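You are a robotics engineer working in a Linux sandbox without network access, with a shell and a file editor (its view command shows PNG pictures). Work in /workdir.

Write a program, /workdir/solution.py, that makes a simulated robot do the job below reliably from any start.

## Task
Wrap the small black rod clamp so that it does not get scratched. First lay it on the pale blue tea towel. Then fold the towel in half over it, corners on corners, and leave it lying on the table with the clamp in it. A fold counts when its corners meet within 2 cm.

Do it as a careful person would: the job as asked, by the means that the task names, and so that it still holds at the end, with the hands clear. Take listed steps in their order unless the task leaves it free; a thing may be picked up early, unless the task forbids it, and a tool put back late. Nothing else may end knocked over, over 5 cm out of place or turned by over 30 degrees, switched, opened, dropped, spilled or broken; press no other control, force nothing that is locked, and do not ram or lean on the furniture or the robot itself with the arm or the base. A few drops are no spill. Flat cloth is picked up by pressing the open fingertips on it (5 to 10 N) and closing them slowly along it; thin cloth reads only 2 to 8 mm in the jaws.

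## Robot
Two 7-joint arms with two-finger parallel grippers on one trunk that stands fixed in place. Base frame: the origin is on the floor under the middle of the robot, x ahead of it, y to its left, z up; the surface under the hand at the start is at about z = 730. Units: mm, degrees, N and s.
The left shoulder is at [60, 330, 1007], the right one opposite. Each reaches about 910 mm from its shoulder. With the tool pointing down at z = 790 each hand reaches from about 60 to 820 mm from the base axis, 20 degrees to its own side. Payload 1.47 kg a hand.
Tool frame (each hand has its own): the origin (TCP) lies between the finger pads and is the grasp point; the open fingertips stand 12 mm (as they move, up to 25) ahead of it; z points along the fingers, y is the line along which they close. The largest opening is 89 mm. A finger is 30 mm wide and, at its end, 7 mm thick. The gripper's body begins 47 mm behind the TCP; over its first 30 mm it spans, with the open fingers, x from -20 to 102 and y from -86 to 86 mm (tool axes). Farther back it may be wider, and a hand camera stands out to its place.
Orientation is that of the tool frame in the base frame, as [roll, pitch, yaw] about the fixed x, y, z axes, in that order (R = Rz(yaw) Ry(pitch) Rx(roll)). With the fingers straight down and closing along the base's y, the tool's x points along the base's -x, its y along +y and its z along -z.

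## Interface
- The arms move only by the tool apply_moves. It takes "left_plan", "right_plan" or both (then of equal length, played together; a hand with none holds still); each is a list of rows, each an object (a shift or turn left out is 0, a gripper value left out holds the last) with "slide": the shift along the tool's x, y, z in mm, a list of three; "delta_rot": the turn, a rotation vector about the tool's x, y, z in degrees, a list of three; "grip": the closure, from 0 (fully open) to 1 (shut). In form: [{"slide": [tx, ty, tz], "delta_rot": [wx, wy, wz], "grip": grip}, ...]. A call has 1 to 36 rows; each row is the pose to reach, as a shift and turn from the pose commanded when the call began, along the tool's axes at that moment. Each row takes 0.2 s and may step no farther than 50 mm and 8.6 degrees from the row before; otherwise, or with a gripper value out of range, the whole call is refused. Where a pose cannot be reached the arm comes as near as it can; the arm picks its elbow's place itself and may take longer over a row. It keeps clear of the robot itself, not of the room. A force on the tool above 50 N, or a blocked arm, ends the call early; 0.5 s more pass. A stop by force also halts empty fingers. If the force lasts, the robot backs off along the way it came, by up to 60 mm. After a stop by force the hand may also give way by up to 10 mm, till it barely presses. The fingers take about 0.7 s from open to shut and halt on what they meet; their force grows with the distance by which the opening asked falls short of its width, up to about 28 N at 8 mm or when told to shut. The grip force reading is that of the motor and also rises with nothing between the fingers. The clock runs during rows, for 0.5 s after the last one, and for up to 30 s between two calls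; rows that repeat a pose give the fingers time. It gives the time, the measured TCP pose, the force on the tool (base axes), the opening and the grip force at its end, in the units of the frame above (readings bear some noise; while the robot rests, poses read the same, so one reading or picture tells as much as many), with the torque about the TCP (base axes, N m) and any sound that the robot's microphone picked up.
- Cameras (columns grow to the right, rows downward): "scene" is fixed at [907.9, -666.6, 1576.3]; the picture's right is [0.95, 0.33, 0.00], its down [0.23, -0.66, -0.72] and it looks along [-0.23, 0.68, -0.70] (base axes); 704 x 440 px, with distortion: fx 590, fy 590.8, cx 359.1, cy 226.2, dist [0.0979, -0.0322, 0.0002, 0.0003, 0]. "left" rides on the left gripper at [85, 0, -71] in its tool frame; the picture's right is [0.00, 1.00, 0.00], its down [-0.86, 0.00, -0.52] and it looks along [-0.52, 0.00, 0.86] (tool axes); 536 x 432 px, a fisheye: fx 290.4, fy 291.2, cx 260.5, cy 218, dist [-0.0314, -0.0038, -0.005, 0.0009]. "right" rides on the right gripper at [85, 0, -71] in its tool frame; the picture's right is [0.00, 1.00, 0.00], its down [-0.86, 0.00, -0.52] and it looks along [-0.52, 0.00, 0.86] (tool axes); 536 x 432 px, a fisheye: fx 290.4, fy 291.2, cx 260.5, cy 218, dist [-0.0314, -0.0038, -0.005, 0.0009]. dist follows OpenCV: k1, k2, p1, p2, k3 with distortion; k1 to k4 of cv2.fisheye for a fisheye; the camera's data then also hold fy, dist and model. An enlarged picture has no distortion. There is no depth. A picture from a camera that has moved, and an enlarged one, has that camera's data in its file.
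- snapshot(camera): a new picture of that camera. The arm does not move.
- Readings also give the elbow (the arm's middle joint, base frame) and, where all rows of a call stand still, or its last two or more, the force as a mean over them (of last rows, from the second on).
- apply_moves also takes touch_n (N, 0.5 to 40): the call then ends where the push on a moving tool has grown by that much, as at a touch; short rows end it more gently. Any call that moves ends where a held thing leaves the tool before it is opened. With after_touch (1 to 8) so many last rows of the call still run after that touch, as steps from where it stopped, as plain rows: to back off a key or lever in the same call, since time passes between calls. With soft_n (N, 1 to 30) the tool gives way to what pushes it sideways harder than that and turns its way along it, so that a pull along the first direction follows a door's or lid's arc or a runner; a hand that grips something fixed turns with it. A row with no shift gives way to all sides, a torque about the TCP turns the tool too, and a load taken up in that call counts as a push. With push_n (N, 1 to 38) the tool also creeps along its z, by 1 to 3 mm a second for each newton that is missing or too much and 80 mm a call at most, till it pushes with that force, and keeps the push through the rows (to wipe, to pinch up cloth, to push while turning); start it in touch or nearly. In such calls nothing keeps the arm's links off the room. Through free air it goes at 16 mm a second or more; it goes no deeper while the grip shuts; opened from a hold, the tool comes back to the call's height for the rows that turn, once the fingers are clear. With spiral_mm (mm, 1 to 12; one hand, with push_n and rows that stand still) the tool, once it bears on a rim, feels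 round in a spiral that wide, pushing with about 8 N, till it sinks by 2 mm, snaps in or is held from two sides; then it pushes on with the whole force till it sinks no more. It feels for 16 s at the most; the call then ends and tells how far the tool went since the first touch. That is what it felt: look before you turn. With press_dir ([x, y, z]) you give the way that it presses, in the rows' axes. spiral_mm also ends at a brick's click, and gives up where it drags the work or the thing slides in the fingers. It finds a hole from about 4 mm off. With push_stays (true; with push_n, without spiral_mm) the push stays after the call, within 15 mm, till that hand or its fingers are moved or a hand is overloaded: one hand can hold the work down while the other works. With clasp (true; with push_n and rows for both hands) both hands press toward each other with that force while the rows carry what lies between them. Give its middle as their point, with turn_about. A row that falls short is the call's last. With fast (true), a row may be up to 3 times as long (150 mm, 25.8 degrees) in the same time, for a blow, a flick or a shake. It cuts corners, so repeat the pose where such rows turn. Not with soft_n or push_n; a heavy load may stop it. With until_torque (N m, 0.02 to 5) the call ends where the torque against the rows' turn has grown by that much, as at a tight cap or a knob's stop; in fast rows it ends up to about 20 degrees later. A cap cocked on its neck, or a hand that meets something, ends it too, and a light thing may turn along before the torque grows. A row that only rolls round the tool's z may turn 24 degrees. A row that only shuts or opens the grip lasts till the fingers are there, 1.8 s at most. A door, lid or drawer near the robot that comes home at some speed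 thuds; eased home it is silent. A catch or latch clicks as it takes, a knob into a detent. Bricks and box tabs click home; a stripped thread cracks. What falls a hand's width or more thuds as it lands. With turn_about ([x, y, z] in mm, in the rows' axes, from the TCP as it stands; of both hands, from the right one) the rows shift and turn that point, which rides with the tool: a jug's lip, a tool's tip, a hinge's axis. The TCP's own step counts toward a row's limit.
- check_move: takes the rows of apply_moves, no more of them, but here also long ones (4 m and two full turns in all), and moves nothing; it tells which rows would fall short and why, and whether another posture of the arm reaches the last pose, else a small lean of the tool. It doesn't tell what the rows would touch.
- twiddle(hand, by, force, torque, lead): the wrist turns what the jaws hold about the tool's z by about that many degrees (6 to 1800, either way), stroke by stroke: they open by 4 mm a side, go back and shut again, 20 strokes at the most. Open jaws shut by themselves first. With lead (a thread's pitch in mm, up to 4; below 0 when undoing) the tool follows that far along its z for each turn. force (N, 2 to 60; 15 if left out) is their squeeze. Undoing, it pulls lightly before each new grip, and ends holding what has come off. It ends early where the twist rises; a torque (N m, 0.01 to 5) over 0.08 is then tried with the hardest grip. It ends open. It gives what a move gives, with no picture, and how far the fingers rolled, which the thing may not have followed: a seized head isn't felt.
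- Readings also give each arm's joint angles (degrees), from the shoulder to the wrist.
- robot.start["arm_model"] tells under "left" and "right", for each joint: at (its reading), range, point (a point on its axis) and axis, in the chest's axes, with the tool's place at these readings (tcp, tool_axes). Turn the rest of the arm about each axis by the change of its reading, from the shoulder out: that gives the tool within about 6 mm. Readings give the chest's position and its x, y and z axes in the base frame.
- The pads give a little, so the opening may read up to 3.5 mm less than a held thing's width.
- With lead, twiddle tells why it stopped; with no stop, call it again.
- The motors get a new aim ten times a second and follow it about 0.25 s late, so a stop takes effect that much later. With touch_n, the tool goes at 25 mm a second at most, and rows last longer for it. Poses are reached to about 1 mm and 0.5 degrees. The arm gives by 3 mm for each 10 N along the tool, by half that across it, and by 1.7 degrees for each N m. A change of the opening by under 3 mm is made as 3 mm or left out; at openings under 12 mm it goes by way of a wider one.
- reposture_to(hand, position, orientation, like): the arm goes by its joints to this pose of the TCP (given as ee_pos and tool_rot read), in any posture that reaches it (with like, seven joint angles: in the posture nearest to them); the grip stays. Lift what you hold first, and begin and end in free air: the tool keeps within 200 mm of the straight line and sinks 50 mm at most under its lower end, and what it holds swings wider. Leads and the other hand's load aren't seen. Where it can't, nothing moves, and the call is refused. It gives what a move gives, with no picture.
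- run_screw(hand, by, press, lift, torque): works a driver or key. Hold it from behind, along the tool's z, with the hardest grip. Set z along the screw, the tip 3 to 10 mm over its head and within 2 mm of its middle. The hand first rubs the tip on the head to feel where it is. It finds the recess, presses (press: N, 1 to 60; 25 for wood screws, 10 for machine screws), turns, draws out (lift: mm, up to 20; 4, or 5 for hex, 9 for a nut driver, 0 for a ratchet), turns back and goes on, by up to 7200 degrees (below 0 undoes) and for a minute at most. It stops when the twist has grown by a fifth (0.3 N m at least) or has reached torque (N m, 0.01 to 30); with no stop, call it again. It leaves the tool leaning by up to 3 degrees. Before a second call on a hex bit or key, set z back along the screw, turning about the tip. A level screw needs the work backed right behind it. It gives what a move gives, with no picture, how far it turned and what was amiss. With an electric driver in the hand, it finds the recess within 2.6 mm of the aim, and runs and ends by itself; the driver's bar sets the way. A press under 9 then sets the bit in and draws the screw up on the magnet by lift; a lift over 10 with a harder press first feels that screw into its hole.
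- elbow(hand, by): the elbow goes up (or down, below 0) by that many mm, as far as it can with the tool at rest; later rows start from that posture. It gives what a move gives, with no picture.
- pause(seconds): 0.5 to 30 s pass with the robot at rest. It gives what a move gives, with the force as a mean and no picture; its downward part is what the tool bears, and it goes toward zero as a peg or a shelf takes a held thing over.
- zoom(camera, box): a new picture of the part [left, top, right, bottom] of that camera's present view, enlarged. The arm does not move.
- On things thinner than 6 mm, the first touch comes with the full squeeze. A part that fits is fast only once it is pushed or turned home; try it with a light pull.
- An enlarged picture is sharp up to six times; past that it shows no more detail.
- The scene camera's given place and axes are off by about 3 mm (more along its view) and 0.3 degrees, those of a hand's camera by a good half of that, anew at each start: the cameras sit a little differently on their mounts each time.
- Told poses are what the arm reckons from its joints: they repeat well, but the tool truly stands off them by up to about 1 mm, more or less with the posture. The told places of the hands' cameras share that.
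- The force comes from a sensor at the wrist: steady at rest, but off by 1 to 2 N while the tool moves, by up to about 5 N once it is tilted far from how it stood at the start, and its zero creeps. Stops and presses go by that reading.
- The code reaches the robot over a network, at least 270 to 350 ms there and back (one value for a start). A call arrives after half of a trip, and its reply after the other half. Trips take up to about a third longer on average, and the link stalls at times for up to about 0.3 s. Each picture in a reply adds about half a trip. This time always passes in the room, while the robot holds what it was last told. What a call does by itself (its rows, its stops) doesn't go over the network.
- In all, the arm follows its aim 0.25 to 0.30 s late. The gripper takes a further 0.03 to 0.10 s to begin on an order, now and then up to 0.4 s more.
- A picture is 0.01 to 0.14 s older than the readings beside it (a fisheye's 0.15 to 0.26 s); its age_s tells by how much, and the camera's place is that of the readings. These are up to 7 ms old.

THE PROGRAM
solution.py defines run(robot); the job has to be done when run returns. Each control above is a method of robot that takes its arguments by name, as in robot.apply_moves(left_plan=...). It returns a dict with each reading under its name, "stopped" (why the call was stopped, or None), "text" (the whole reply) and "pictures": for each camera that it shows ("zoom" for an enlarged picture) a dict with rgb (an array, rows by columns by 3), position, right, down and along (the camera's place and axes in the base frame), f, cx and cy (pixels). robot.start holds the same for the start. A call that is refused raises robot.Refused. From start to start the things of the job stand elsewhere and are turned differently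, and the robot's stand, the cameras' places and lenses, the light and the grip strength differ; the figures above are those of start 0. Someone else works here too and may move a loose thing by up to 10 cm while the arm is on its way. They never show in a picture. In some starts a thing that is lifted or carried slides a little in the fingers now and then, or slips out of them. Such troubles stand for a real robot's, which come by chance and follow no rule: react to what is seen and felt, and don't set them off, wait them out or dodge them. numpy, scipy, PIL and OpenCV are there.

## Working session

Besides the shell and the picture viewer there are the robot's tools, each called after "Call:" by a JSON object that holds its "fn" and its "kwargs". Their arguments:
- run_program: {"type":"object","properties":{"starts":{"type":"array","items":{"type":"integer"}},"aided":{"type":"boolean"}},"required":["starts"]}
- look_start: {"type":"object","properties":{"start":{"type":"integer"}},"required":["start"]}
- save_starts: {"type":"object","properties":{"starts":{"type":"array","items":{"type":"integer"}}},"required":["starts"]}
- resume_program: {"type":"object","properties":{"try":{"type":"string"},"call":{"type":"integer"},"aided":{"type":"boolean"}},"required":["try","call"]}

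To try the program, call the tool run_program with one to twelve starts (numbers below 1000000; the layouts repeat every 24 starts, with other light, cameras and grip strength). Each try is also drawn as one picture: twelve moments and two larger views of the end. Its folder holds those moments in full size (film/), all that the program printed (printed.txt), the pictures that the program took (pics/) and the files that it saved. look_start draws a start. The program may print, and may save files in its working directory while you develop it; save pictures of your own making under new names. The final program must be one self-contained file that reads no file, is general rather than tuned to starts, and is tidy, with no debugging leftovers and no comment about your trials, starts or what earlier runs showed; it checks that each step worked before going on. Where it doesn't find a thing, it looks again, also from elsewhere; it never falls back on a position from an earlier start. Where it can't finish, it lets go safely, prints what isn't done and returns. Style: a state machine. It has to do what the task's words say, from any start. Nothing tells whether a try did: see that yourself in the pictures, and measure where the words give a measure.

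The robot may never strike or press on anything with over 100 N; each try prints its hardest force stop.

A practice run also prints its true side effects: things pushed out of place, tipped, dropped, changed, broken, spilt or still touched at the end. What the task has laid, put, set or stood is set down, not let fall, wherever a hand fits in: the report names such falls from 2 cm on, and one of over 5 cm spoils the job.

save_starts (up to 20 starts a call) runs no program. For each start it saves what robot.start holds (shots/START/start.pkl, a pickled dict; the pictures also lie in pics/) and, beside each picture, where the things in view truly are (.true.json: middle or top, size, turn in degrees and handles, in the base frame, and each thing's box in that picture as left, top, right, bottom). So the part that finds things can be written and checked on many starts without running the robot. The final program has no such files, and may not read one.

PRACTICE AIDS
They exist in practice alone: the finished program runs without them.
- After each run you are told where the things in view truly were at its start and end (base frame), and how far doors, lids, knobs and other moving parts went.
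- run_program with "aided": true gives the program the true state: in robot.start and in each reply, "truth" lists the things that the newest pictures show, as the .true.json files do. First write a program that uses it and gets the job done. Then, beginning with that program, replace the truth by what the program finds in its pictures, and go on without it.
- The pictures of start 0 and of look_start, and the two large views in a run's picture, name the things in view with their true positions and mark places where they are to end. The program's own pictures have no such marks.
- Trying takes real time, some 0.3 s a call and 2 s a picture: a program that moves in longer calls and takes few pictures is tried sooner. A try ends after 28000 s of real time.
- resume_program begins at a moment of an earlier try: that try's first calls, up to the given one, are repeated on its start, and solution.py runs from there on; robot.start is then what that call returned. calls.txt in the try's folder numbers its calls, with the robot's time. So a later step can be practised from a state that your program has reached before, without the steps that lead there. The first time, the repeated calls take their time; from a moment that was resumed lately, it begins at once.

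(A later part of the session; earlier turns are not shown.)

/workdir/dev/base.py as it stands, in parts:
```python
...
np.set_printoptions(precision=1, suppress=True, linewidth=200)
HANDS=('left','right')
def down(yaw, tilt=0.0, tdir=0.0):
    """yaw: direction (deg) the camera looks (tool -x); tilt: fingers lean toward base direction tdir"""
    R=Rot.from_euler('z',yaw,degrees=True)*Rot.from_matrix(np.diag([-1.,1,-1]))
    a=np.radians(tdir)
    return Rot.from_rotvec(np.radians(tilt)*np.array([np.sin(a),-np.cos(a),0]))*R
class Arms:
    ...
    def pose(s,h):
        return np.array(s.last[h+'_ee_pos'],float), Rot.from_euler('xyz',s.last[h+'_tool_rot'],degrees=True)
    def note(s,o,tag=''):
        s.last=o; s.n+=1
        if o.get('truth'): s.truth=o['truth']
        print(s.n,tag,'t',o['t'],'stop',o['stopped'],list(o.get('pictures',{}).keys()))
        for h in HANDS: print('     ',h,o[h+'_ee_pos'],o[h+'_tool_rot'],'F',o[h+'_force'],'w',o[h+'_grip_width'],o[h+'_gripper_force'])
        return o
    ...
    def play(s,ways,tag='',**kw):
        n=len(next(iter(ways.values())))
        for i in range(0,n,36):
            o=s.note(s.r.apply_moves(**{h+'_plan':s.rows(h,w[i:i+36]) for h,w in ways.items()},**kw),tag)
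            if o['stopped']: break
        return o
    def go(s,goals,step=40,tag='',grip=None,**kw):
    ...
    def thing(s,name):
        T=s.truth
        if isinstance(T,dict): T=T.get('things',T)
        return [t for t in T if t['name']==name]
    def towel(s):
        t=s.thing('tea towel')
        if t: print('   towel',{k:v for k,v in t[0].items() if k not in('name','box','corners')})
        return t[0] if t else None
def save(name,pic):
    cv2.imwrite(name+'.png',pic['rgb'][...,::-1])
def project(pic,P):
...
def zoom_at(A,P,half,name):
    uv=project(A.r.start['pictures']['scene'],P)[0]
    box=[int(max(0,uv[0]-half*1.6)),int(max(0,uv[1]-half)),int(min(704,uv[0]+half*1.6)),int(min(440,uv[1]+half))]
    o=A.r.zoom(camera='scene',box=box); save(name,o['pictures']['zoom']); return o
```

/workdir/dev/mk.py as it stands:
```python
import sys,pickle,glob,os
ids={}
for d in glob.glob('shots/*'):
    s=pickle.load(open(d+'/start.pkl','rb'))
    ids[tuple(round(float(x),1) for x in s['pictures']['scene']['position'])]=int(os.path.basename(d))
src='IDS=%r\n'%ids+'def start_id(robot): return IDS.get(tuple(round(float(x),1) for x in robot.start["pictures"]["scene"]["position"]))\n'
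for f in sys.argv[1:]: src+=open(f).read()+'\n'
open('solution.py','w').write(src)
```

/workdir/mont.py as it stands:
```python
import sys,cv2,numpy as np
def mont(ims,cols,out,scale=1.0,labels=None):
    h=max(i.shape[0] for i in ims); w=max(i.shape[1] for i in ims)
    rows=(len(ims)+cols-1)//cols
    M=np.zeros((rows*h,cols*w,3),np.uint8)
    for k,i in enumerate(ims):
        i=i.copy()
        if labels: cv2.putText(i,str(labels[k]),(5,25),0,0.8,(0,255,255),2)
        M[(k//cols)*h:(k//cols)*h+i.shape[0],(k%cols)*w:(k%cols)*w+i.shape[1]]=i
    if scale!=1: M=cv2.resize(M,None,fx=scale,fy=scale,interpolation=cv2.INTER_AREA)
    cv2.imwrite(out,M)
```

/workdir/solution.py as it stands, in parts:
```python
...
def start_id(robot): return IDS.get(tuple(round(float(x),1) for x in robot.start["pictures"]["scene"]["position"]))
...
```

View /workdir/v/a.png

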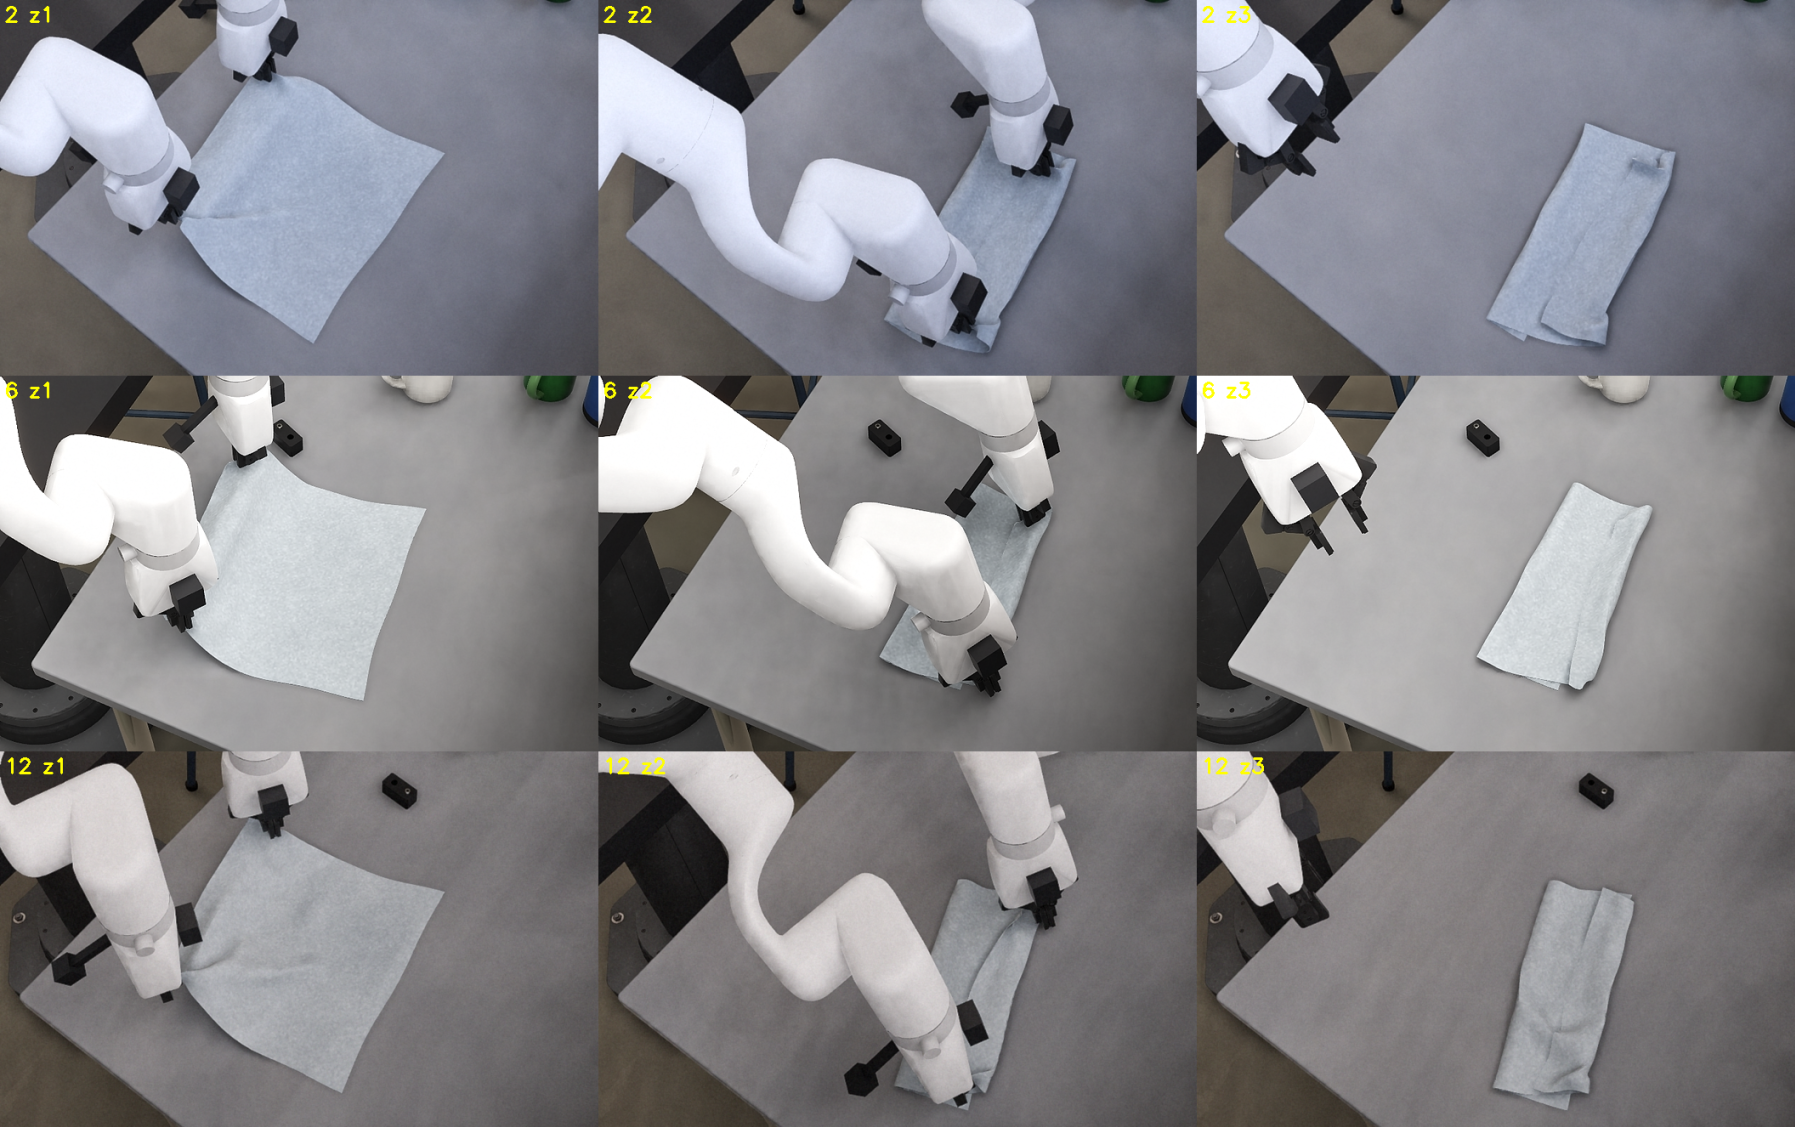

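View /workdir/v/b.png

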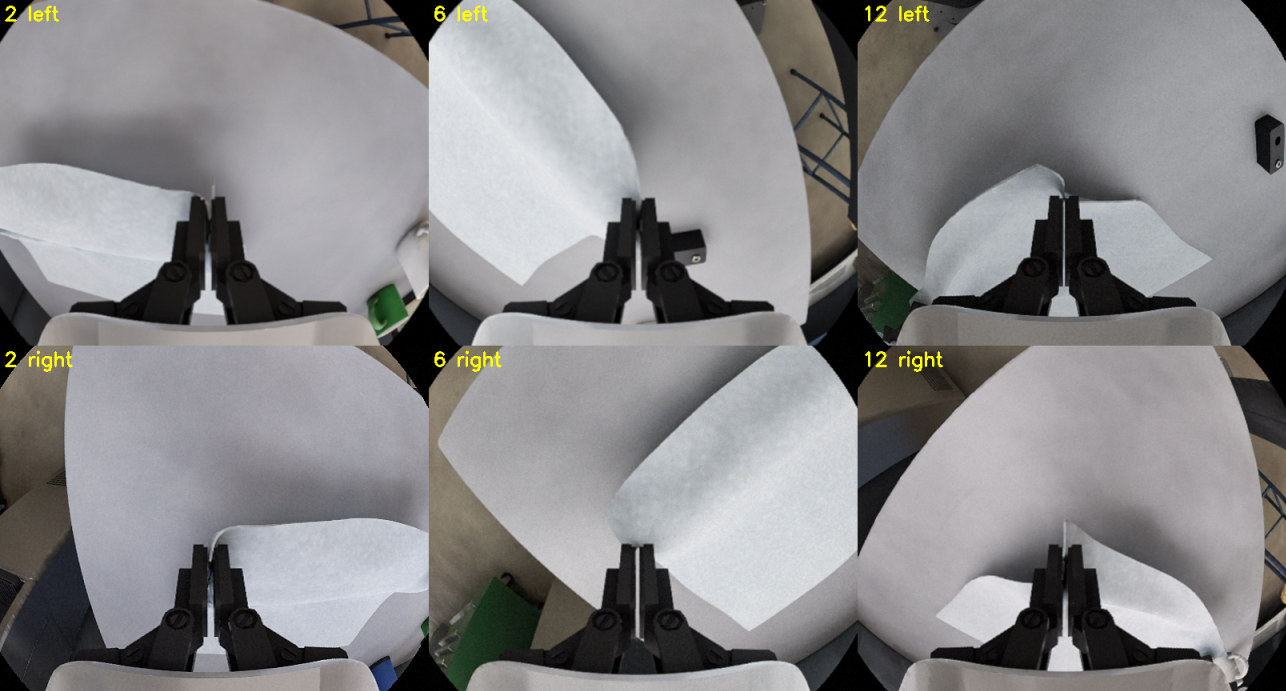

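```bash
cd /workdir; cat > dev/t1.py <<'E'
exec(open('dev/base.py').read())
from mont import *
def ortho(pic,c,u,half,res=1.0,z=731):
    v=np.array([-u[1],u[0],0]); g=np.arange(-half,half,res)
    P=np.array([c[0],c[1],z])-g[:,None,None]*u-g[None,:,None]*v
    uv=project(pic,P.reshape(-1,3)).reshape(len(g),len(g),2).astype(np.float32)
    return cv2.remap(pic['rgb'],uv[...,0],uv[...,1],cv2.INTER_CUBIC)
ims=[]
for i,cam in ((1,'right'),(9,'scene')):
    s=pickle.load(open(f'shots/{i}/start.pkl','rb'))
    t=[t for t in json.load(open(f'shots/{i}/pics/000_scene.true.json'))['things'] if t['name']=='tea towel'][0]
    C=np.array(t['corners']); u=C[1]-C[0]+C[2]-C[3]; u/=np.linalg.norm(u); c=C.mean(0); v=np.array([-u[1],u[0],0])
    im=ortho(s['pictures'][cam],c,u,180,0.5)[...,::-1].copy()
    q=np.stack([(180-(C-c)@v)*2,(180-(C-c)@u)*2],1).round().astype(np.int32)
    cv2.polylines(im,[q],True,(0,0,255),1); ims.append(im)
mont(ims,2,'v/a.png')
E
PYTHONPATH=. python3 dev/t1.py
```

```text
Traceback (most recent call last):
  File "/workdir/dev/t1.py", line 1, in <module>
    exec(open('dev/base.py').read())
    ~~~~^^^^^^^^^^^^^^^^^^^^^^^^^^^^
  File "<string>", line 1, in <module>
ModuleNotFoundError: No module named 'cv2'
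```

View /workdir/v/a.png

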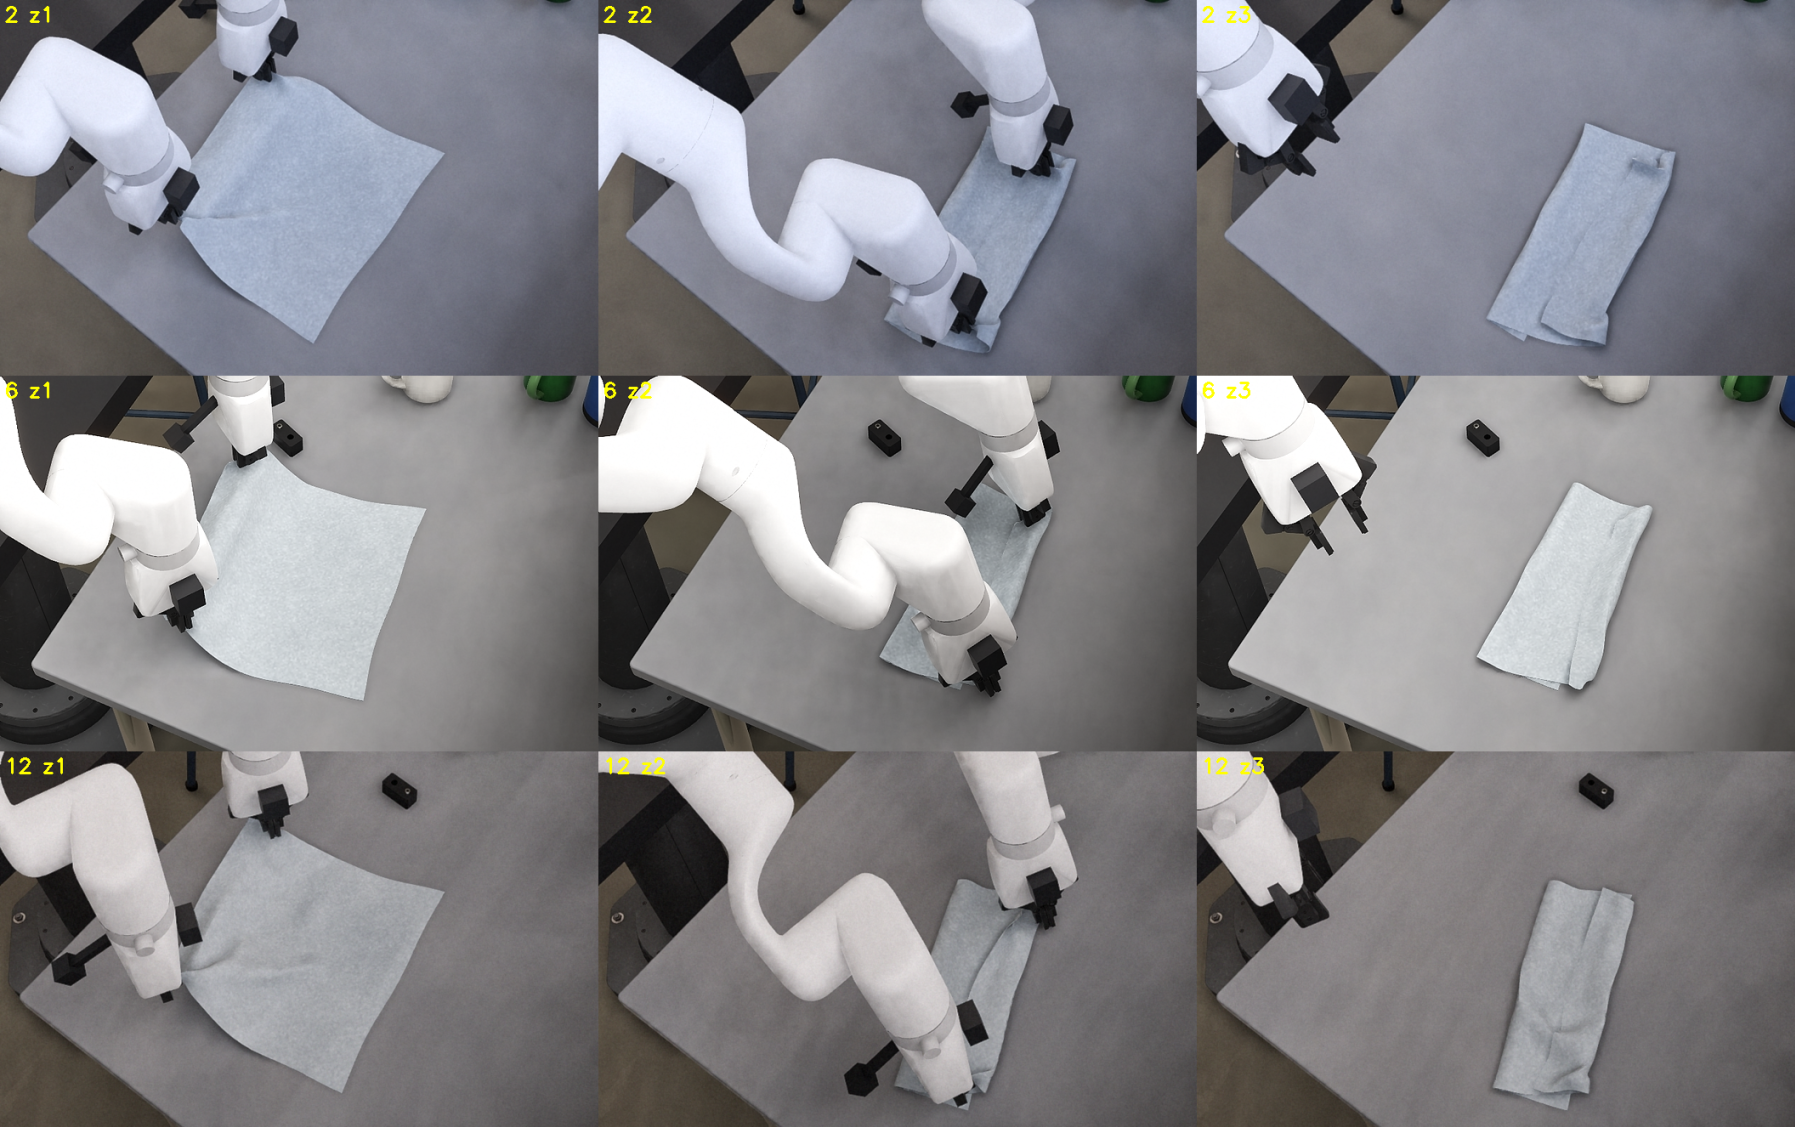

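```bash
cd /workdir; cp mont.py dev/; python3 dev/t1.py && python3 -c "
import cv2; a=cv2.imread('v/a.png'); cv2.imwrite('v/a.png',cv2.resize(a,None,fx=.7,fy=.7,interpolation=cv2.INTER_AREA))"
```

```text
(no output)
```

View /workdir/v/a.png

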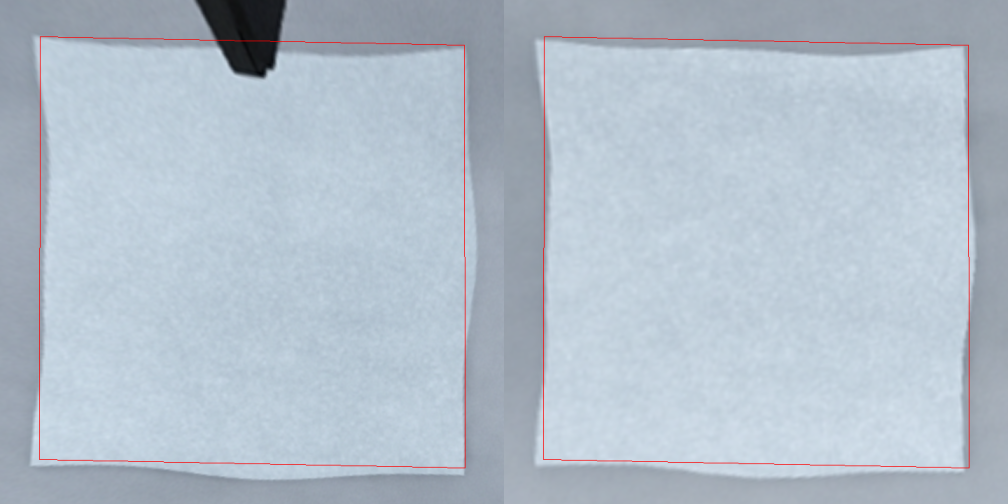

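```bash
cd /workdir; python3 - <<'E'
s=open('dev/base.py').read()
s=s.replace("HANDS=('left','right')","HANDS=('left','right')\nimport builtins\ndef log(*a):\n    with open('log.txt','a') as f: builtins.print(*a,file=f)")
s=s.replace("print(s.n,tag","log(s.n,tag").replace("print('     ',h","log('     ',h").replace("if t: print('   towel'","if t: log('   towel'")
open('dev/base.py','w').write(s)
E
cat > dev/e3.py <<'E'
DEF=dict(iu=-5,W=48,d=8,fix=1,relz=12,over=0,tilt=15,arc=70,push=7,slack=0)
VAR={0:dict(),3:dict(iu=-9),4:dict(iu=0),6:dict(W=36),9:dict(W=60),12:dict(d=-6,W=54),14:dict(d=18),17:dict(W=28)}
def place_clamp(A,robot,goal,gyaw):
    k=A.thing('rod clamp')[0]; p=np.array(k['centre'])
    y=(k['yaw']+60)%180-60
    A.go({'left':(np.r_[p[:2],960],down(y))},grip=0.35,tag='over clamp')
    A.go({'left':(np.r_[p[:2],762],down(y))},tag='at clamp')
    A.play({'left':[(*A.pose('left'),1.0)]*2},'grip')
    A.go({'left':(np.r_[p[:2],880],down(y))},tag='lift')
    A.go({'left':(np.r_[goal[:2],880],down(gyaw)),'right':(np.r_[450,-350,980],down(0))},tag='over goal')
    A.go({'left':(np.r_[goal[:2],772],down(gyaw))},tag='low')
    A.go({'left':(np.r_[goal[:2],755],down(gyaw))},step=3,touch_n=4,tag='touch')
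    A.play({'left':[(*A.pose('left'),0.55)]*2},'open')
    A.go({'left':(np.r_[goal[:2],900],down(gyaw))},tag='up')
def run(robot):
    A=Arms(robot)
    V=dict(DEF,**VAR[start_id(robot)]); print('variant',VAR[start_id(robot)])
    def look(tag):
        o=zoom_at(A,c+[0,0,30],100,tag); A.truth=o['truth']; t=A.towel(); return np.array(t['own_corners'])
    C=np.array(A.towel()['own_corners'])
    c=C.mean(0)
    N={'left':C[1],'right':C[2]}; F={'left':C[0],'right':C[3]}
    u=(F['left']+F['right']-N['left']-N['right']); u/=np.linalg.norm(u); v=np.array([-u[1],u[0],0]); yaw=np.degrees(np.arctan2(u[1],u[0]))
    B=np.stack([u,v,[0,0,1]])
    place_clamp(A,robot,c+u*60,yaw+90)
    sg={'left':-1,'right':1}
    W=V['W']
    G={h:N[h]+u*V['iu']+v*sg[h]*(V['d']+W/2) for h in HANDS}
    R=down(yaw)
    g0=1-W/89
    A.go({h:(G[h]+[0,0,170],R) for h in HANDS},grip=g0,tag='above')
    A.go({h:(G[h]+[0,0,28],R) for h in HANDS},tag='near')
    A.play({h:[(*A.pose(h),None)]*8 for h in HANDS},push_n=V['push'],tag='press')
    n=int(W/4)
    A.play({h:[(A.pose(h)[0]+V['fix']*v*sg[h]*W/2*s,A.pose(h)[1],g0+(1-g0)*s) for s in list(np.linspace(0,1,n+1)[1:])+[1,1]] for h in HANDS},push_n=V['push'],tag='close')
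    K=look('z0'); print('pinched',[A.last[h+'_grip_width'] for h in HANDS],'moved',((K-C)@B.T).tolist().__repr__() if 0 else np.round((K-C)@B.T).astype(int).tolist())
    o=A.go({h:(A.pose(h)[0]+u*15+[0,0,60],R) for h in HANDS},step=10,tag='lift')
    print('lifted',[A.last[h+'_grip_width'] for h in HANDS],o['stopped'],[A.last[h+'_force'] for h in HANDS])
    K=look('z1')
    for h in HANDS: save('h_'+h,robot.snapshot(camera=h)['pictures'][h])
    P0={h:A.pose(h)[0] for h in HANDS}
    F={'left':K[0],'right':K[3]}; mid=(F['left']+F['right'])/2; span=np.linalg.norm(P0['left']-P0['right'])-V['slack']
    w=(F['left']-F['right']); w/=np.linalg.norm(w)
    E={h:mid-w*sg[h]*span/2+u*(V['over']-10) for h in HANDS}
    ways={h:[] for h in HANDS}
    for s in np.linspace(0,1,25)[1:]:
        for h in HANDS:
            p=P0[h]+(E[h]-P0[h])*s; p[2]=P0[h][2]*(1-s)+(731+25+V['relz'])*s+V['arc']*np.sin(np.pi*s)
            ways[h].append((p,down(yaw,V['tilt']*s*s,yaw),None))
    o=A.play(ways,'carry')
    K=look('z2'); print('carried',[A.last[h+'_grip_width'] for h in HANDS],o['stopped'],np.round(np.array([K[1]-K[0],K[2]-K[3]])@B.T).astype(int).tolist())
    A.play({h:[(*A.pose(h),g) for g in np.linspace(0.9,0.6,4)] for h in HANDS},'open')
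    A.go({h:(A.pose(h)[0]+[-10,0,150],A.pose(h)[1]) for h in HANDS},step=15,tag='up')
    A.go({h:(A.pose(h)[0]+[-270,-100*sg[h],100],A.pose(h)[1]) for h in HANDS},step=45,tag='away')
    K=look('z3')
    print('RESULT',np.round(np.array([K[1]-K[0],K[2]-K[3]])@B.T).astype(int).tolist(),'bottom moved',np.round((K-C)[[0,3]]@B.T).astype(int).tolist())
E
python3 dev/mk.py dev/base.py dev/e3.py; cat > dev/show.py <<'E'
import sys,glob,re
from mont import *
run=sys.argv[1]; names=sys.argv[2].split(','); cols=int(sys.argv[3]); sc=float(sys.argv[4])
ds=sorted(glob.glob(f'runs/{run}_start*'),key=lambda d:int(d.split('start')[-1]))
if len(sys.argv)>5: ds=[f'runs/{run}_start{k}' for k in sys.argv[5].split(',')]
ims=[];lab=[]
for d in ds:
    for n in names:
        f=glob.glob(f'{d}/{n}.png')
        im=cv2.imread(sorted(f)[-1]) if f else None
        ims.append(im if im is not None else np.zeros((9,9,3),np.uint8)); lab.append(d.split('start')[-1]+' '+n)
mont(ims,cols,'v/a.png',sc,lab)
E
```

```text
(no output)
```

Call:
{"fn": "run_program", "kwargs": {"starts": [0,3,4,6,9,12,14,17], "aided": true}}

```text
start 0: the program ran to its end; ended at 49 s after 24 calls; force stops 0; side effects: none; picture: runs/006_start0/film.png
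truly, at the start (base frame, mm): rod clamp middle [397.0, -37.0, 742.0], turned -14.0 degrees; tea towel middle [599.0, -51.0, 731.0], its own corners [[728.0, 129.0, 731.0], [430.0, 79.0, 731.0], [475.0, -222.0, 731.0], [773.0, -171.0, 731.0]], 100% lying open; tea table top top [715.0, 300.0, 730.0], turned -90.0 degrees; mug middle [443.0, 330.0, 777.0], turned -140.0 degrees; mug middle [623.0, 400.0, 777.0], turned -100.0 degrees; flask cup middle [900.0, 400.0, 962.0], turned -90.0 degrees; vacuum flask middle [900.0, 400.0, 856.0], turned -90.0 degrees; mug middle [473.0, 500.0, 777.0], turned 180.0 degrees
truly, at the end (base frame, mm): rod clamp middle [667.0, -36.0, 743.0], turned 97.0 degrees; tea towel middle [713.0, -31.0, 736.0], its own corners [[726.0, 129.0, 731.0], [723.0, 110.0, 735.0], [765.0, -143.0, 734.0], [777.0, -169.0, 731.0]], 49% lying open; tea table top top [715.0, 300.0, 730.0], turned -90.0 degrees; mug middle [443.0, 330.0, 777.0], turned -140.0 degrees; mug middle [623.0, 400.0, 777.0], turned -100.0 degrees; mug middle [473.0, 500.0, 777.0], turned 180.0 degrees
variant {}
pinched [2.9, 2.9] moved [[-5, 1, 0], [-2, -45, -1], [3, 42, 0], [-10, 0, 0]]
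lifted [2.9, 2.9] None [[0.2, -0.5, -0.4], [-0.4, 0.2, -0.4]]
carried [2.9, 2.9] None [[-2, -39, 7], [-6, 55, 1]]
RESULT [[-6, -18, 4], [-7, 28, 3]] bottom moved [[-2, 0, 0], [4, 1, 0]]

start 3: the program crashed; ended at 15 s after 8 calls; force stops 0; side effects: none; picture: runs/006_start3/film.png
truly, at the start (base frame, mm): rod clamp middle [763.0, 228.0, 742.0], turned 135.0 degrees; tea towel middle [649.0, -1.0, 731.0], its own corners [[778.0, 179.0, 731.0], [480.0, 129.0, 731.0], [525.0, -172.0, 731.0], [823.0, -121.0, 731.0]], 100% lying open; tea table top top [765.0, 350.0, 730.0], turned -90.0 degrees; mug middle [506.0, 380.0, 777.0], turned -140.0 degrees; mug middle [686.0, 450.0, 777.0], turned -100.0 degrees; mug middle [536.0, 550.0, 777.0], turned 180.0 degrees
truly, at the end (base frame, mm): rod clamp middle [763.0, 228.0, 742.0], turned 135.0 degrees; tea towel middle [649.0, -1.0, 731.0], its own corners [[778.0, 179.0, 731.0], [480.0, 129.0, 731.0], [525.0, -172.0, 731.0], [823.0, -121.0, 731.0]], 100% lying open; tea table top top [765.0, 350.0, 730.0], turned -90.0 degrees; mug middle [506.0, 380.0, 777.0], turned -140.0 degrees; mug middle [686.0, 450.0, 777.0], turned -100.0 degrees
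variant {'iu': -9}
Traceback (most recent call last):
  File "solution.py", line 101, in run
    place_clamp(A,robot,c+u*60,yaw+90)
    ~~~~~~~~~~~^^^^^^^^^^^^^^^^^^^^^^^
  File "solution.py", line 88, in place_clamp
    A.go({'left':(np.r_[goal[:2],755],down(gyaw))},step=3,touch_n=4,tag='touch')
    ~~~~^^^^^^^^^^^^^^^^^^^^^^^^^^^^^^^^^^^^^^^^^^^^^^^^^^^^^^^^^^^^^^^^^^^^^^^^
  File "solution.py", line 48, in go
    return s.play(ways,tag,**kw)
           ~~~~~~^^^^^^^^^^^^^^^
  File "solution.py", line 36, in play
    o=s.note(s.r.apply_moves(**{h+'_plan':s.rows(h,w[i:i+36]) for h,w in ways.items()},**kw),tag)
             ~~~~~~~~~~~~~~~^^^^^^^^^^^^^^^^^^^^^^^^^^^^^^^^^^^^^^^^^^^^^^^^^^^^^^^^^^^^^^^^
Refused: row 1 steps farther than a row can; nothing moved

start 4: the program ran to its end; ended at 51 s after 24 calls; force stops 0; side effects: none; picture: runs/006_start4/film.png
truly, at the start (base frame, mm): rod clamp middle [352.0, 212.0, 742.0], turned 81.0 degrees; tea towel middle [549.0, -101.0, 731.0], its own corners [[678.0, 79.0, 731.0], [380.0, 29.0, 731.0], [425.0, -272.0, 731.0], [723.0, -221.0, 731.0]], 100% lying open; tea table top top [665.0, 250.0, 730.0], turned -90.0 degrees; mug middle [525.0, 280.0, 777.0], turned -140.0 degrees; mug middle [556.0, 450.0, 777.0], turned 180.0 degrees; mug middle [706.0, 350.0, 777.0], turned -100.0 degrees; flask cup middle [850.0, 350.0, 962.0], turned -90.0 degrees; vacuum flask middle [850.0, 350.0, 856.0], turned -90.0 degrees
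truly, at the end (base frame, mm): rod clamp middle [615.0, -87.0, 743.0], turned 95.0 degrees; tea towel middle [662.0, -85.0, 737.0], its own corners [[674.0, 79.0, 731.0], [674.0, 31.0, 747.0], [744.0, -196.0, 766.0], [720.0, -221.0, 731.0]], 52% lying open; tea table top top [665.0, 250.0, 730.0], turned -90.0 degrees; mug middle [525.0, 280.0, 777.0], turned -140.0 degrees
variant {'iu': 0}
pinched [2.1, 2.7] moved [[-15, 3, 0], [13, -47, 0], [3, 41, 0], [-9, 2, 0]]
lifted [2.1, 2.7] None [[0.1, -0.1, 0.0], [-0.8, -0.5, -0.3]]
carried [2.1, 2.7] None [[-3, -44, 12], [-16, 43, 3]]
RESULT [[-8, -47, 16], [28, 21, 35]] bottom moved [[-4, 1, 0], [-3, 1, 0]]

start 6: the program ran to its end; ended at 47 s after 24 calls; force stops 0; side effects: none; picture: runs/006_start6/film.png
truly, at the start (base frame, mm): rod clamp middle [436.0, 205.0, 742.0], turned 155.0 degrees; tea towel middle [549.0, -1.0, 731.0], its own corners [[678.0, 179.0, 731.0], [380.0, 129.0, 731.0], [425.0, -172.0, 731.0], [723.0, -121.0, 731.0]], 100% lying open; tea table top top [665.0, 350.0, 730.0], turned -90.0 degrees; mug middle [569.0, 380.0, 777.0], turned -140.0 degrees; mug middle [599.0, 550.0, 777.0], turned 180.0 degrees; mug middle [749.0, 450.0, 777.0], turned -100.0 degrees; flask cup middle [850.0, 450.0, 962.0], turned -90.0 degrees; vacuum flask middle [850.0, 450.0, 856.0], turned -90.0 degrees
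truly, at the end (base frame, mm): rod clamp middle [613.0, 15.0, 743.0], turned -85.0 degrees; tea towel middle [653.0, 15.0, 735.0], its own corners [[675.0, 177.0, 731.0], [677.0, 151.0, 740.0], [703.0, -113.0, 737.0], [714.0, -124.0, 731.0]], 49% lying open; tea table top top [665.0, 350.0, 730.0], turned -90.0 degrees; mug middle [569.0, 380.0, 777.0], turned -140.0 degrees
truly, parts that move: water cooler cold paddle turns from 0 (shut) to 22 (open) degrees: -0 at the start, -0 to -0 on the way, -0 at the end
variant {'W': 36}
pinched [8.7, 2.0] moved [[-9, 0, 0], [10, -26, 0], [6, 35, -1], [-14, -1, 0]]
lifted [2.5, 2.0] None [[0.0, -0.1, -0.2], [0.4, 0.0, -0.3]]
carried [2.5, 2.0] None [[7, -43, 3], [-12, 31, 3]]
RESULT [[-2, -26, 9], [-9, 13, 6]] bottom moved [[-3, -1, 0], [-9, -1, 0]]

start 9: the program ran to its end; ended at 50 s after 24 calls; force stops 0; side effects: clamp was dropped, not set down; rod clamp was let fall 5 cm into its place; picture: runs/006_start9/film.png
truly, at the start (base frame, mm): rod clamp middle [477.0, 218.0, 742.0], turned -4.0 degrees; tea towel middle [599.0, -1.0, 731.0], its own corners [[728.0, 179.0, 731.0], [430.0, 129.0, 731.0], [475.0, -172.0, 731.0], [773.0, -121.0, 731.0]], 100% lying open; tea table top top [715.0, 350.0, 730.0], turned -90.0 degrees; mug middle [553.0, 380.0, 777.0], turned -140.0 degrees
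truly, at the end (base frame, mm): rod clamp middle [437.0, 244.0, 742.0], turned -28.0 degrees; tea towel middle [703.0, 23.0, 735.0], its own corners [[721.0, 185.0, 731.0], [699.0, 121.0, 736.0], [728.0, -96.0, 734.0], [756.0, -117.0, 731.0]], 45% lying open; tea table top top [715.0, 350.0, 730.0], turned -90.0 degrees; mug middle [553.0, 380.0, 777.0], turned -140.0 degrees
variant {'W': 60}
pinched [2.9, 2.9] moved [[-23, 4, 0], [-13, -53, 0], [-8, 54, -1], [-18, 3, 0]]
lifted [2.9, 2.9] None [[-0.2, -0.3, -0.1], [-0.2, -0.5, -0.1]]
carried [2.9, 2.9] None [[-35, -60, 1], [-9, 51, 3]]
RESULT [[-32, -59, 5], [-24, 25, 3]] bottom moved [[-6, 7, 0], [-16, 7, 0]]

start 12: the program crashed; ended at 17 s after 8 calls; force stops 0; side effects: clamp is still touched; picture: runs/006_start12/film.png
truly, at the start (base frame, mm): rod clamp middle [564.0, 238.0, 742.0], turned -7.0 degrees; tea towel middle [599.0, -51.0, 731.0], its own corners [[728.0, 129.0, 731.0], [430.0, 79.0, 731.0], [475.0, -222.0, 731.0], [773.0, -171.0, 731.0]], 100% lying open; tea table top top [715.0, 300.0, 730.0], turned -90.0 degrees; mug middle [431.0, 330.0, 777.0], turned -140.0 degrees; mug middle [461.0, 500.0, 777.0], turned 180.0 degrees; mug middle [612.0, 400.0, 777.0], turned -100.0 degrees
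truly, at the end (base frame, mm): rod clamp middle [649.0, 1.0, 839.0], turned 86.0 degrees; tea towel middle [599.0, -51.0, 731.0], its own corners [[728.0, 129.0, 731.0], [430.0, 79.0, 731.0], [475.0, -222.0, 731.0], [773.0, -171.0, 731.0]], 100% lying open; tea table top top [715.0, 300.0, 730.0], turned -90.0 degrees; mug middle [431.0, 330.0, 777.0], turned -140.0 degrees; mug middle [612.0, 400.0, 777.0], turned -100.0 degrees
variant {'d': -6, 'W': 54}
Traceback (most recent call last):
  File "solution.py", line 101, in run
    place_clamp(A,robot,c+u*60,yaw+90)
    ~~~~~~~~~~~^^^^^^^^^^^^^^^^^^^^^^^
  File "solution.py", line 88, in place_clamp
    A.go({'left':(np.r_[goal[:2],755],down(gyaw))},step=3,touch_n=4,tag='touch')
    ~~~~^^^^^^^^^^^^^^^^^^^^^^^^^^^^^^^^^^^^^^^^^^^^^^^^^^^^^^^^^^^^^^^^^^^^^^^^
  File "solution.py", line 48, in go
    return s.play(ways,tag,**kw)
           ~~~~~~^^^^^^^^^^^^^^^
  File "solution.py", line 36, in play
    o=s.note(s.r.apply_moves(**{h+'_plan':s.rows(h,w[i:i+36]) for h,w in ways.items()},**kw),tag)
             ~~~~~~~~~~~~~~~^^^^^^^^^^^^^^^^^^^^^^^^^^^^^^^^^^^^^^^^^^^^^^^^^^^^^^^^^^^^^^^^
Refused: row 1 steps farther than a row can; nothing moved

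start 14: the program ran to its end; ended at 50 s after 24 calls; force stops 0; side effects: none; picture: runs/006_start14/film.png
truly, at the start (base frame, mm): rod clamp middle [370.0, 155.0, 742.0], turned -110.0 degrees; tea towel middle [599.0, -51.0, 731.0], its own corners [[728.0, 129.0, 731.0], [430.0, 79.0, 731.0], [475.0, -222.0, 731.0], [773.0, -171.0, 731.0]], 100% lying open; tea table top top [715.0, 300.0, 730.0], turned -90.0 degrees; mug middle [562.0, 330.0, 777.0], turned -140.0 degrees
truly, at the end (base frame, mm): rod clamp middle [665.0, -35.0, 743.0], turned -86.0 degrees; tea towel middle [711.0, -32.0, 737.0], its own corners [[730.0, 128.0, 731.0], [718.0, 75.0, 734.0], [746.0, -142.0, 735.0], [771.0, -171.0, 731.0]], 46% lying open; tea table top top [715.0, 300.0, 730.0], turned -90.0 degrees; mug middle [562.0, 330.0, 777.0], turned -140.0 degrees; mug middle [592.0, 500.0, 777.0], turned 180.0 degrees
variant {'d': 18}
pinched [2.4, 2.4] moved [[-7, 1, 0], [2, -47, 0], [1, 48, 0], [-8, -1, 0]]
lifted [2.4, 2.4] None [[0.1, 0.0, 0.3], [-0.3, 0.1, -0.1]]
carried [2.4, 2.4] None [[-8, -52, 3], [-9, 62, 1]]
RESULT [[-21, -50, 3], [-20, 33, 4]] bottom moved [[2, -1, 0], [-2, 0, 0]]

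start 17: the program ran to its end; ended at 50 s after 24 calls; force stops 0; side effects: none; picture: runs/006_start17/film.png
truly, at the start (base frame, mm): rod clamp middle [441.0, 254.0, 742.0], turned 114.0 degrees; tea towel middle [599.0, -51.0, 731.0], its own corners [[728.0, 129.0, 731.0], [430.0, 79.0, 731.0], [475.0, -222.0, 731.0], [773.0, -171.0, 731.0]], 100% lying open; tea table top top [715.0, 300.0, 730.0], turned -90.0 degrees; mug middle [520.0, 447.0, 777.0], turned -140.0 degrees; water cooler cold paddle middle [835.0, -595.0, 801.0], turned to -0.0 degrees (shut 0.0, open 22.0)
truly, at the end (base frame, mm): rod clamp middle [662.0, -38.0, 743.0], turned 100.0 degrees; tea towel middle [599.0, -51.0, 731.0], its own corners [[727.0, 129.0, 731.0], [433.0, 75.0, 731.0], [474.0, -217.0, 731.0], [772.0, -172.0, 731.0]], 100% lying open; tea table top top [715.0, 300.0, 730.0], turned -90.0 degrees; mug middle [520.0, 447.0, 777.0], turned -140.0 degrees
truly, parts that move: water cooler cold paddle turns from 0 (shut) to 22 (open) degrees: -0 at the start, -0 to -0 on the way, -0 at the end
variant {'W': 28}
pinched [0.0, 0.0] moved [[-1, 0, 0], [2, -11, 0], [3, 8, 0], [-2, -1, 0]]
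lifted [0.0, 0.0] stopped in row 3 (left hand): the held thing left the tool; the commanded pose is now the measured one [[0.2, 0.1, -0.2], [0.1, -0.2, 0.1]]
carried [0.0, 0.0] None [[-299, -4, 0], [-301, 5, 0]]
RESULT [[-299, -4, 0], [-301, 5, 0]] bottom moved [[-1, 0, 0], [-1, -1, 0]]
```

```bash
cd /workdir; for s in 3 9 12; do echo == $s; grep -v "^      right" runs/006_start$s/log.txt | sed -n 2,21p | paste - - | cut -c1-260; done; python3 dev/show.py 006 z0,z3 4 0.62 0,4,6,14
```

```text
== 3
1 over clamp t 3.5 stop None []	      left [693.7, 231.0, 953.8] [-179.8, -0.1, 145.9] F [-0.3, 0.4, 0.5] w 58.1 0.1
2 at clamp t 4.6 stop None []	      left [693.8, 230.9, 951.0] [-179.9, 0.0, 145.9] F [0.2, 0.2, -0.2] w 58.1 0.1
3 grip t 6.3 stop None []	      left [693.7, 230.8, 951.2] [-179.9, 0.0, 145.9] F [0.2, 0.2, -0.1] w 0.0 22.7
4 lift t 7.4 stop None []	      left [693.7, 230.8, 951.2] [-179.9, 0.0, 145.9] F [0.2, 0.2, -0.1] w 0.0 23.4
5 over goal t 10.9 stop None []	      left [705.1, 80.7, 901.2] [-179.7, 0.0, -121.0] F [0.3, 0.0, 0.6] w 0.0 23.0
6 low t 12.1 stop None []	      left [705.6, 74.7, 887.8] [-179.6, -0.1, -117.0] F [0.1, 0.2, 0.2] w 0.0 22.4
7 touch t 14.3 stop None []	      left [705.0, 69.3, 874.3] [-179.7, -0.1, -113.0] F [-0.3, 0.1, 0.5] w 0.0 23.2
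== 9
1 over clamp t 1.4 stop None []	      left [477.2, 218.7, 960.2] [-179.9, -0.1, 175.9] F [0.0, 0.2, 0.5] w 58.0 0.0
2 at clamp t 3.2 stop None []	      left [477.4, 218.5, 761.8] [180.0, -0.1, 175.9] F [0.2, 0.7, 0.5] w 58.0 0.1
3 grip t 4.9 stop None []	      left [476.8, 217.9, 761.7] [-179.9, 0.0, 176.3] F [0.2, 0.0, 0.1] w 24.1 27.8
4 lift t 6.3 stop stopped in row 3 (left hand): the held thing left the tool; the commanded pose is now the measured one []	      left [476.5, 217.9, 879.6] [179.8, 0.4, 175.9] F [-0.1, 0.4, 0.1] w 0.0 21.2
5 over goal t 10.2 stop None []	      left [660.6, 13.7, 880.8] [-180.0, 0.1, -80.4] F [0.1, 0.6, -0.2] w 0.0 21.7
6 low t 11.7 stop None []	      left [661.6, 12.9, 773.6] [-179.9, 0.0, -80.4] F [0.4, 0.3, 0.6] w 0.0 21.6
7 touch t 14.0 stop None []	      left [660.7, 14.0, 755.9] [-179.9, 0.0, -80.4] F [-0.8, 0.8, 3.5] w 0.0 21.4
8 open t 15.7 stop None []	      left [661.0, 14.4, 755.7] [-179.9, -0.2, -80.5] F [0.3, 0.9, 3.0] w 39.6 0.1
9 up t 18.1 stop None []	      left [659.9, 13.5, 897.1] [179.9, -0.2, -80.5] F [0.1, 0.3, 0.0] w 40.0 0.2
10 above t 21.5 stop None []	      left [431.3, 89.6, 901.8] [179.8, -0.1, -170.4] F [0.4, -0.2, -0.2] w 60.1 0.0
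== 12
1 over clamp t 2.8 stop None []	      left [564.2, 238.5, 959.0] [179.9, 0.1, 173.1] F [-0.1, 0.1, -0.1] w 58.0 0.1
2 at clamp t 4.9 stop None []	      left [563.0, 237.4, 763.1] [-179.8, -0.1, 173.0] F [0.2, 0.1, 0.1] w 58.0 0.1
3 grip t 6.7 stop None []	      left [563.6, 237.4, 763.0] [-179.9, 0.0, 173.0] F [0.3, 0.3, 0.1] w 23.9 27.7
4 lift t 8.2 stop None []	      left [563.6, 237.8, 880.3] [-179.8, 0.0, 173.0] F [-0.1, 0.3, -0.3] w 23.9 27.9
5 over goal t 12.6 stop None []	      left [646.7, 4.5, 879.5] [-179.9, 0.3, -96.1] F [0.1, 0.3, -0.7] w 23.9 27.9
6 low t 13.9 stop None []	      left [648.3, 2.6, 870.5] [-179.9, 0.3, -94.6] F [-0.1, 0.2, -0.7] w 23.9 28.0
7 touch t 15.9 stop None []	      left [649.4, -0.1, 859.8] [-179.6, -0.2, -93.1] F [0.6, 0.3, -0.5] w 23.9 28.0
```

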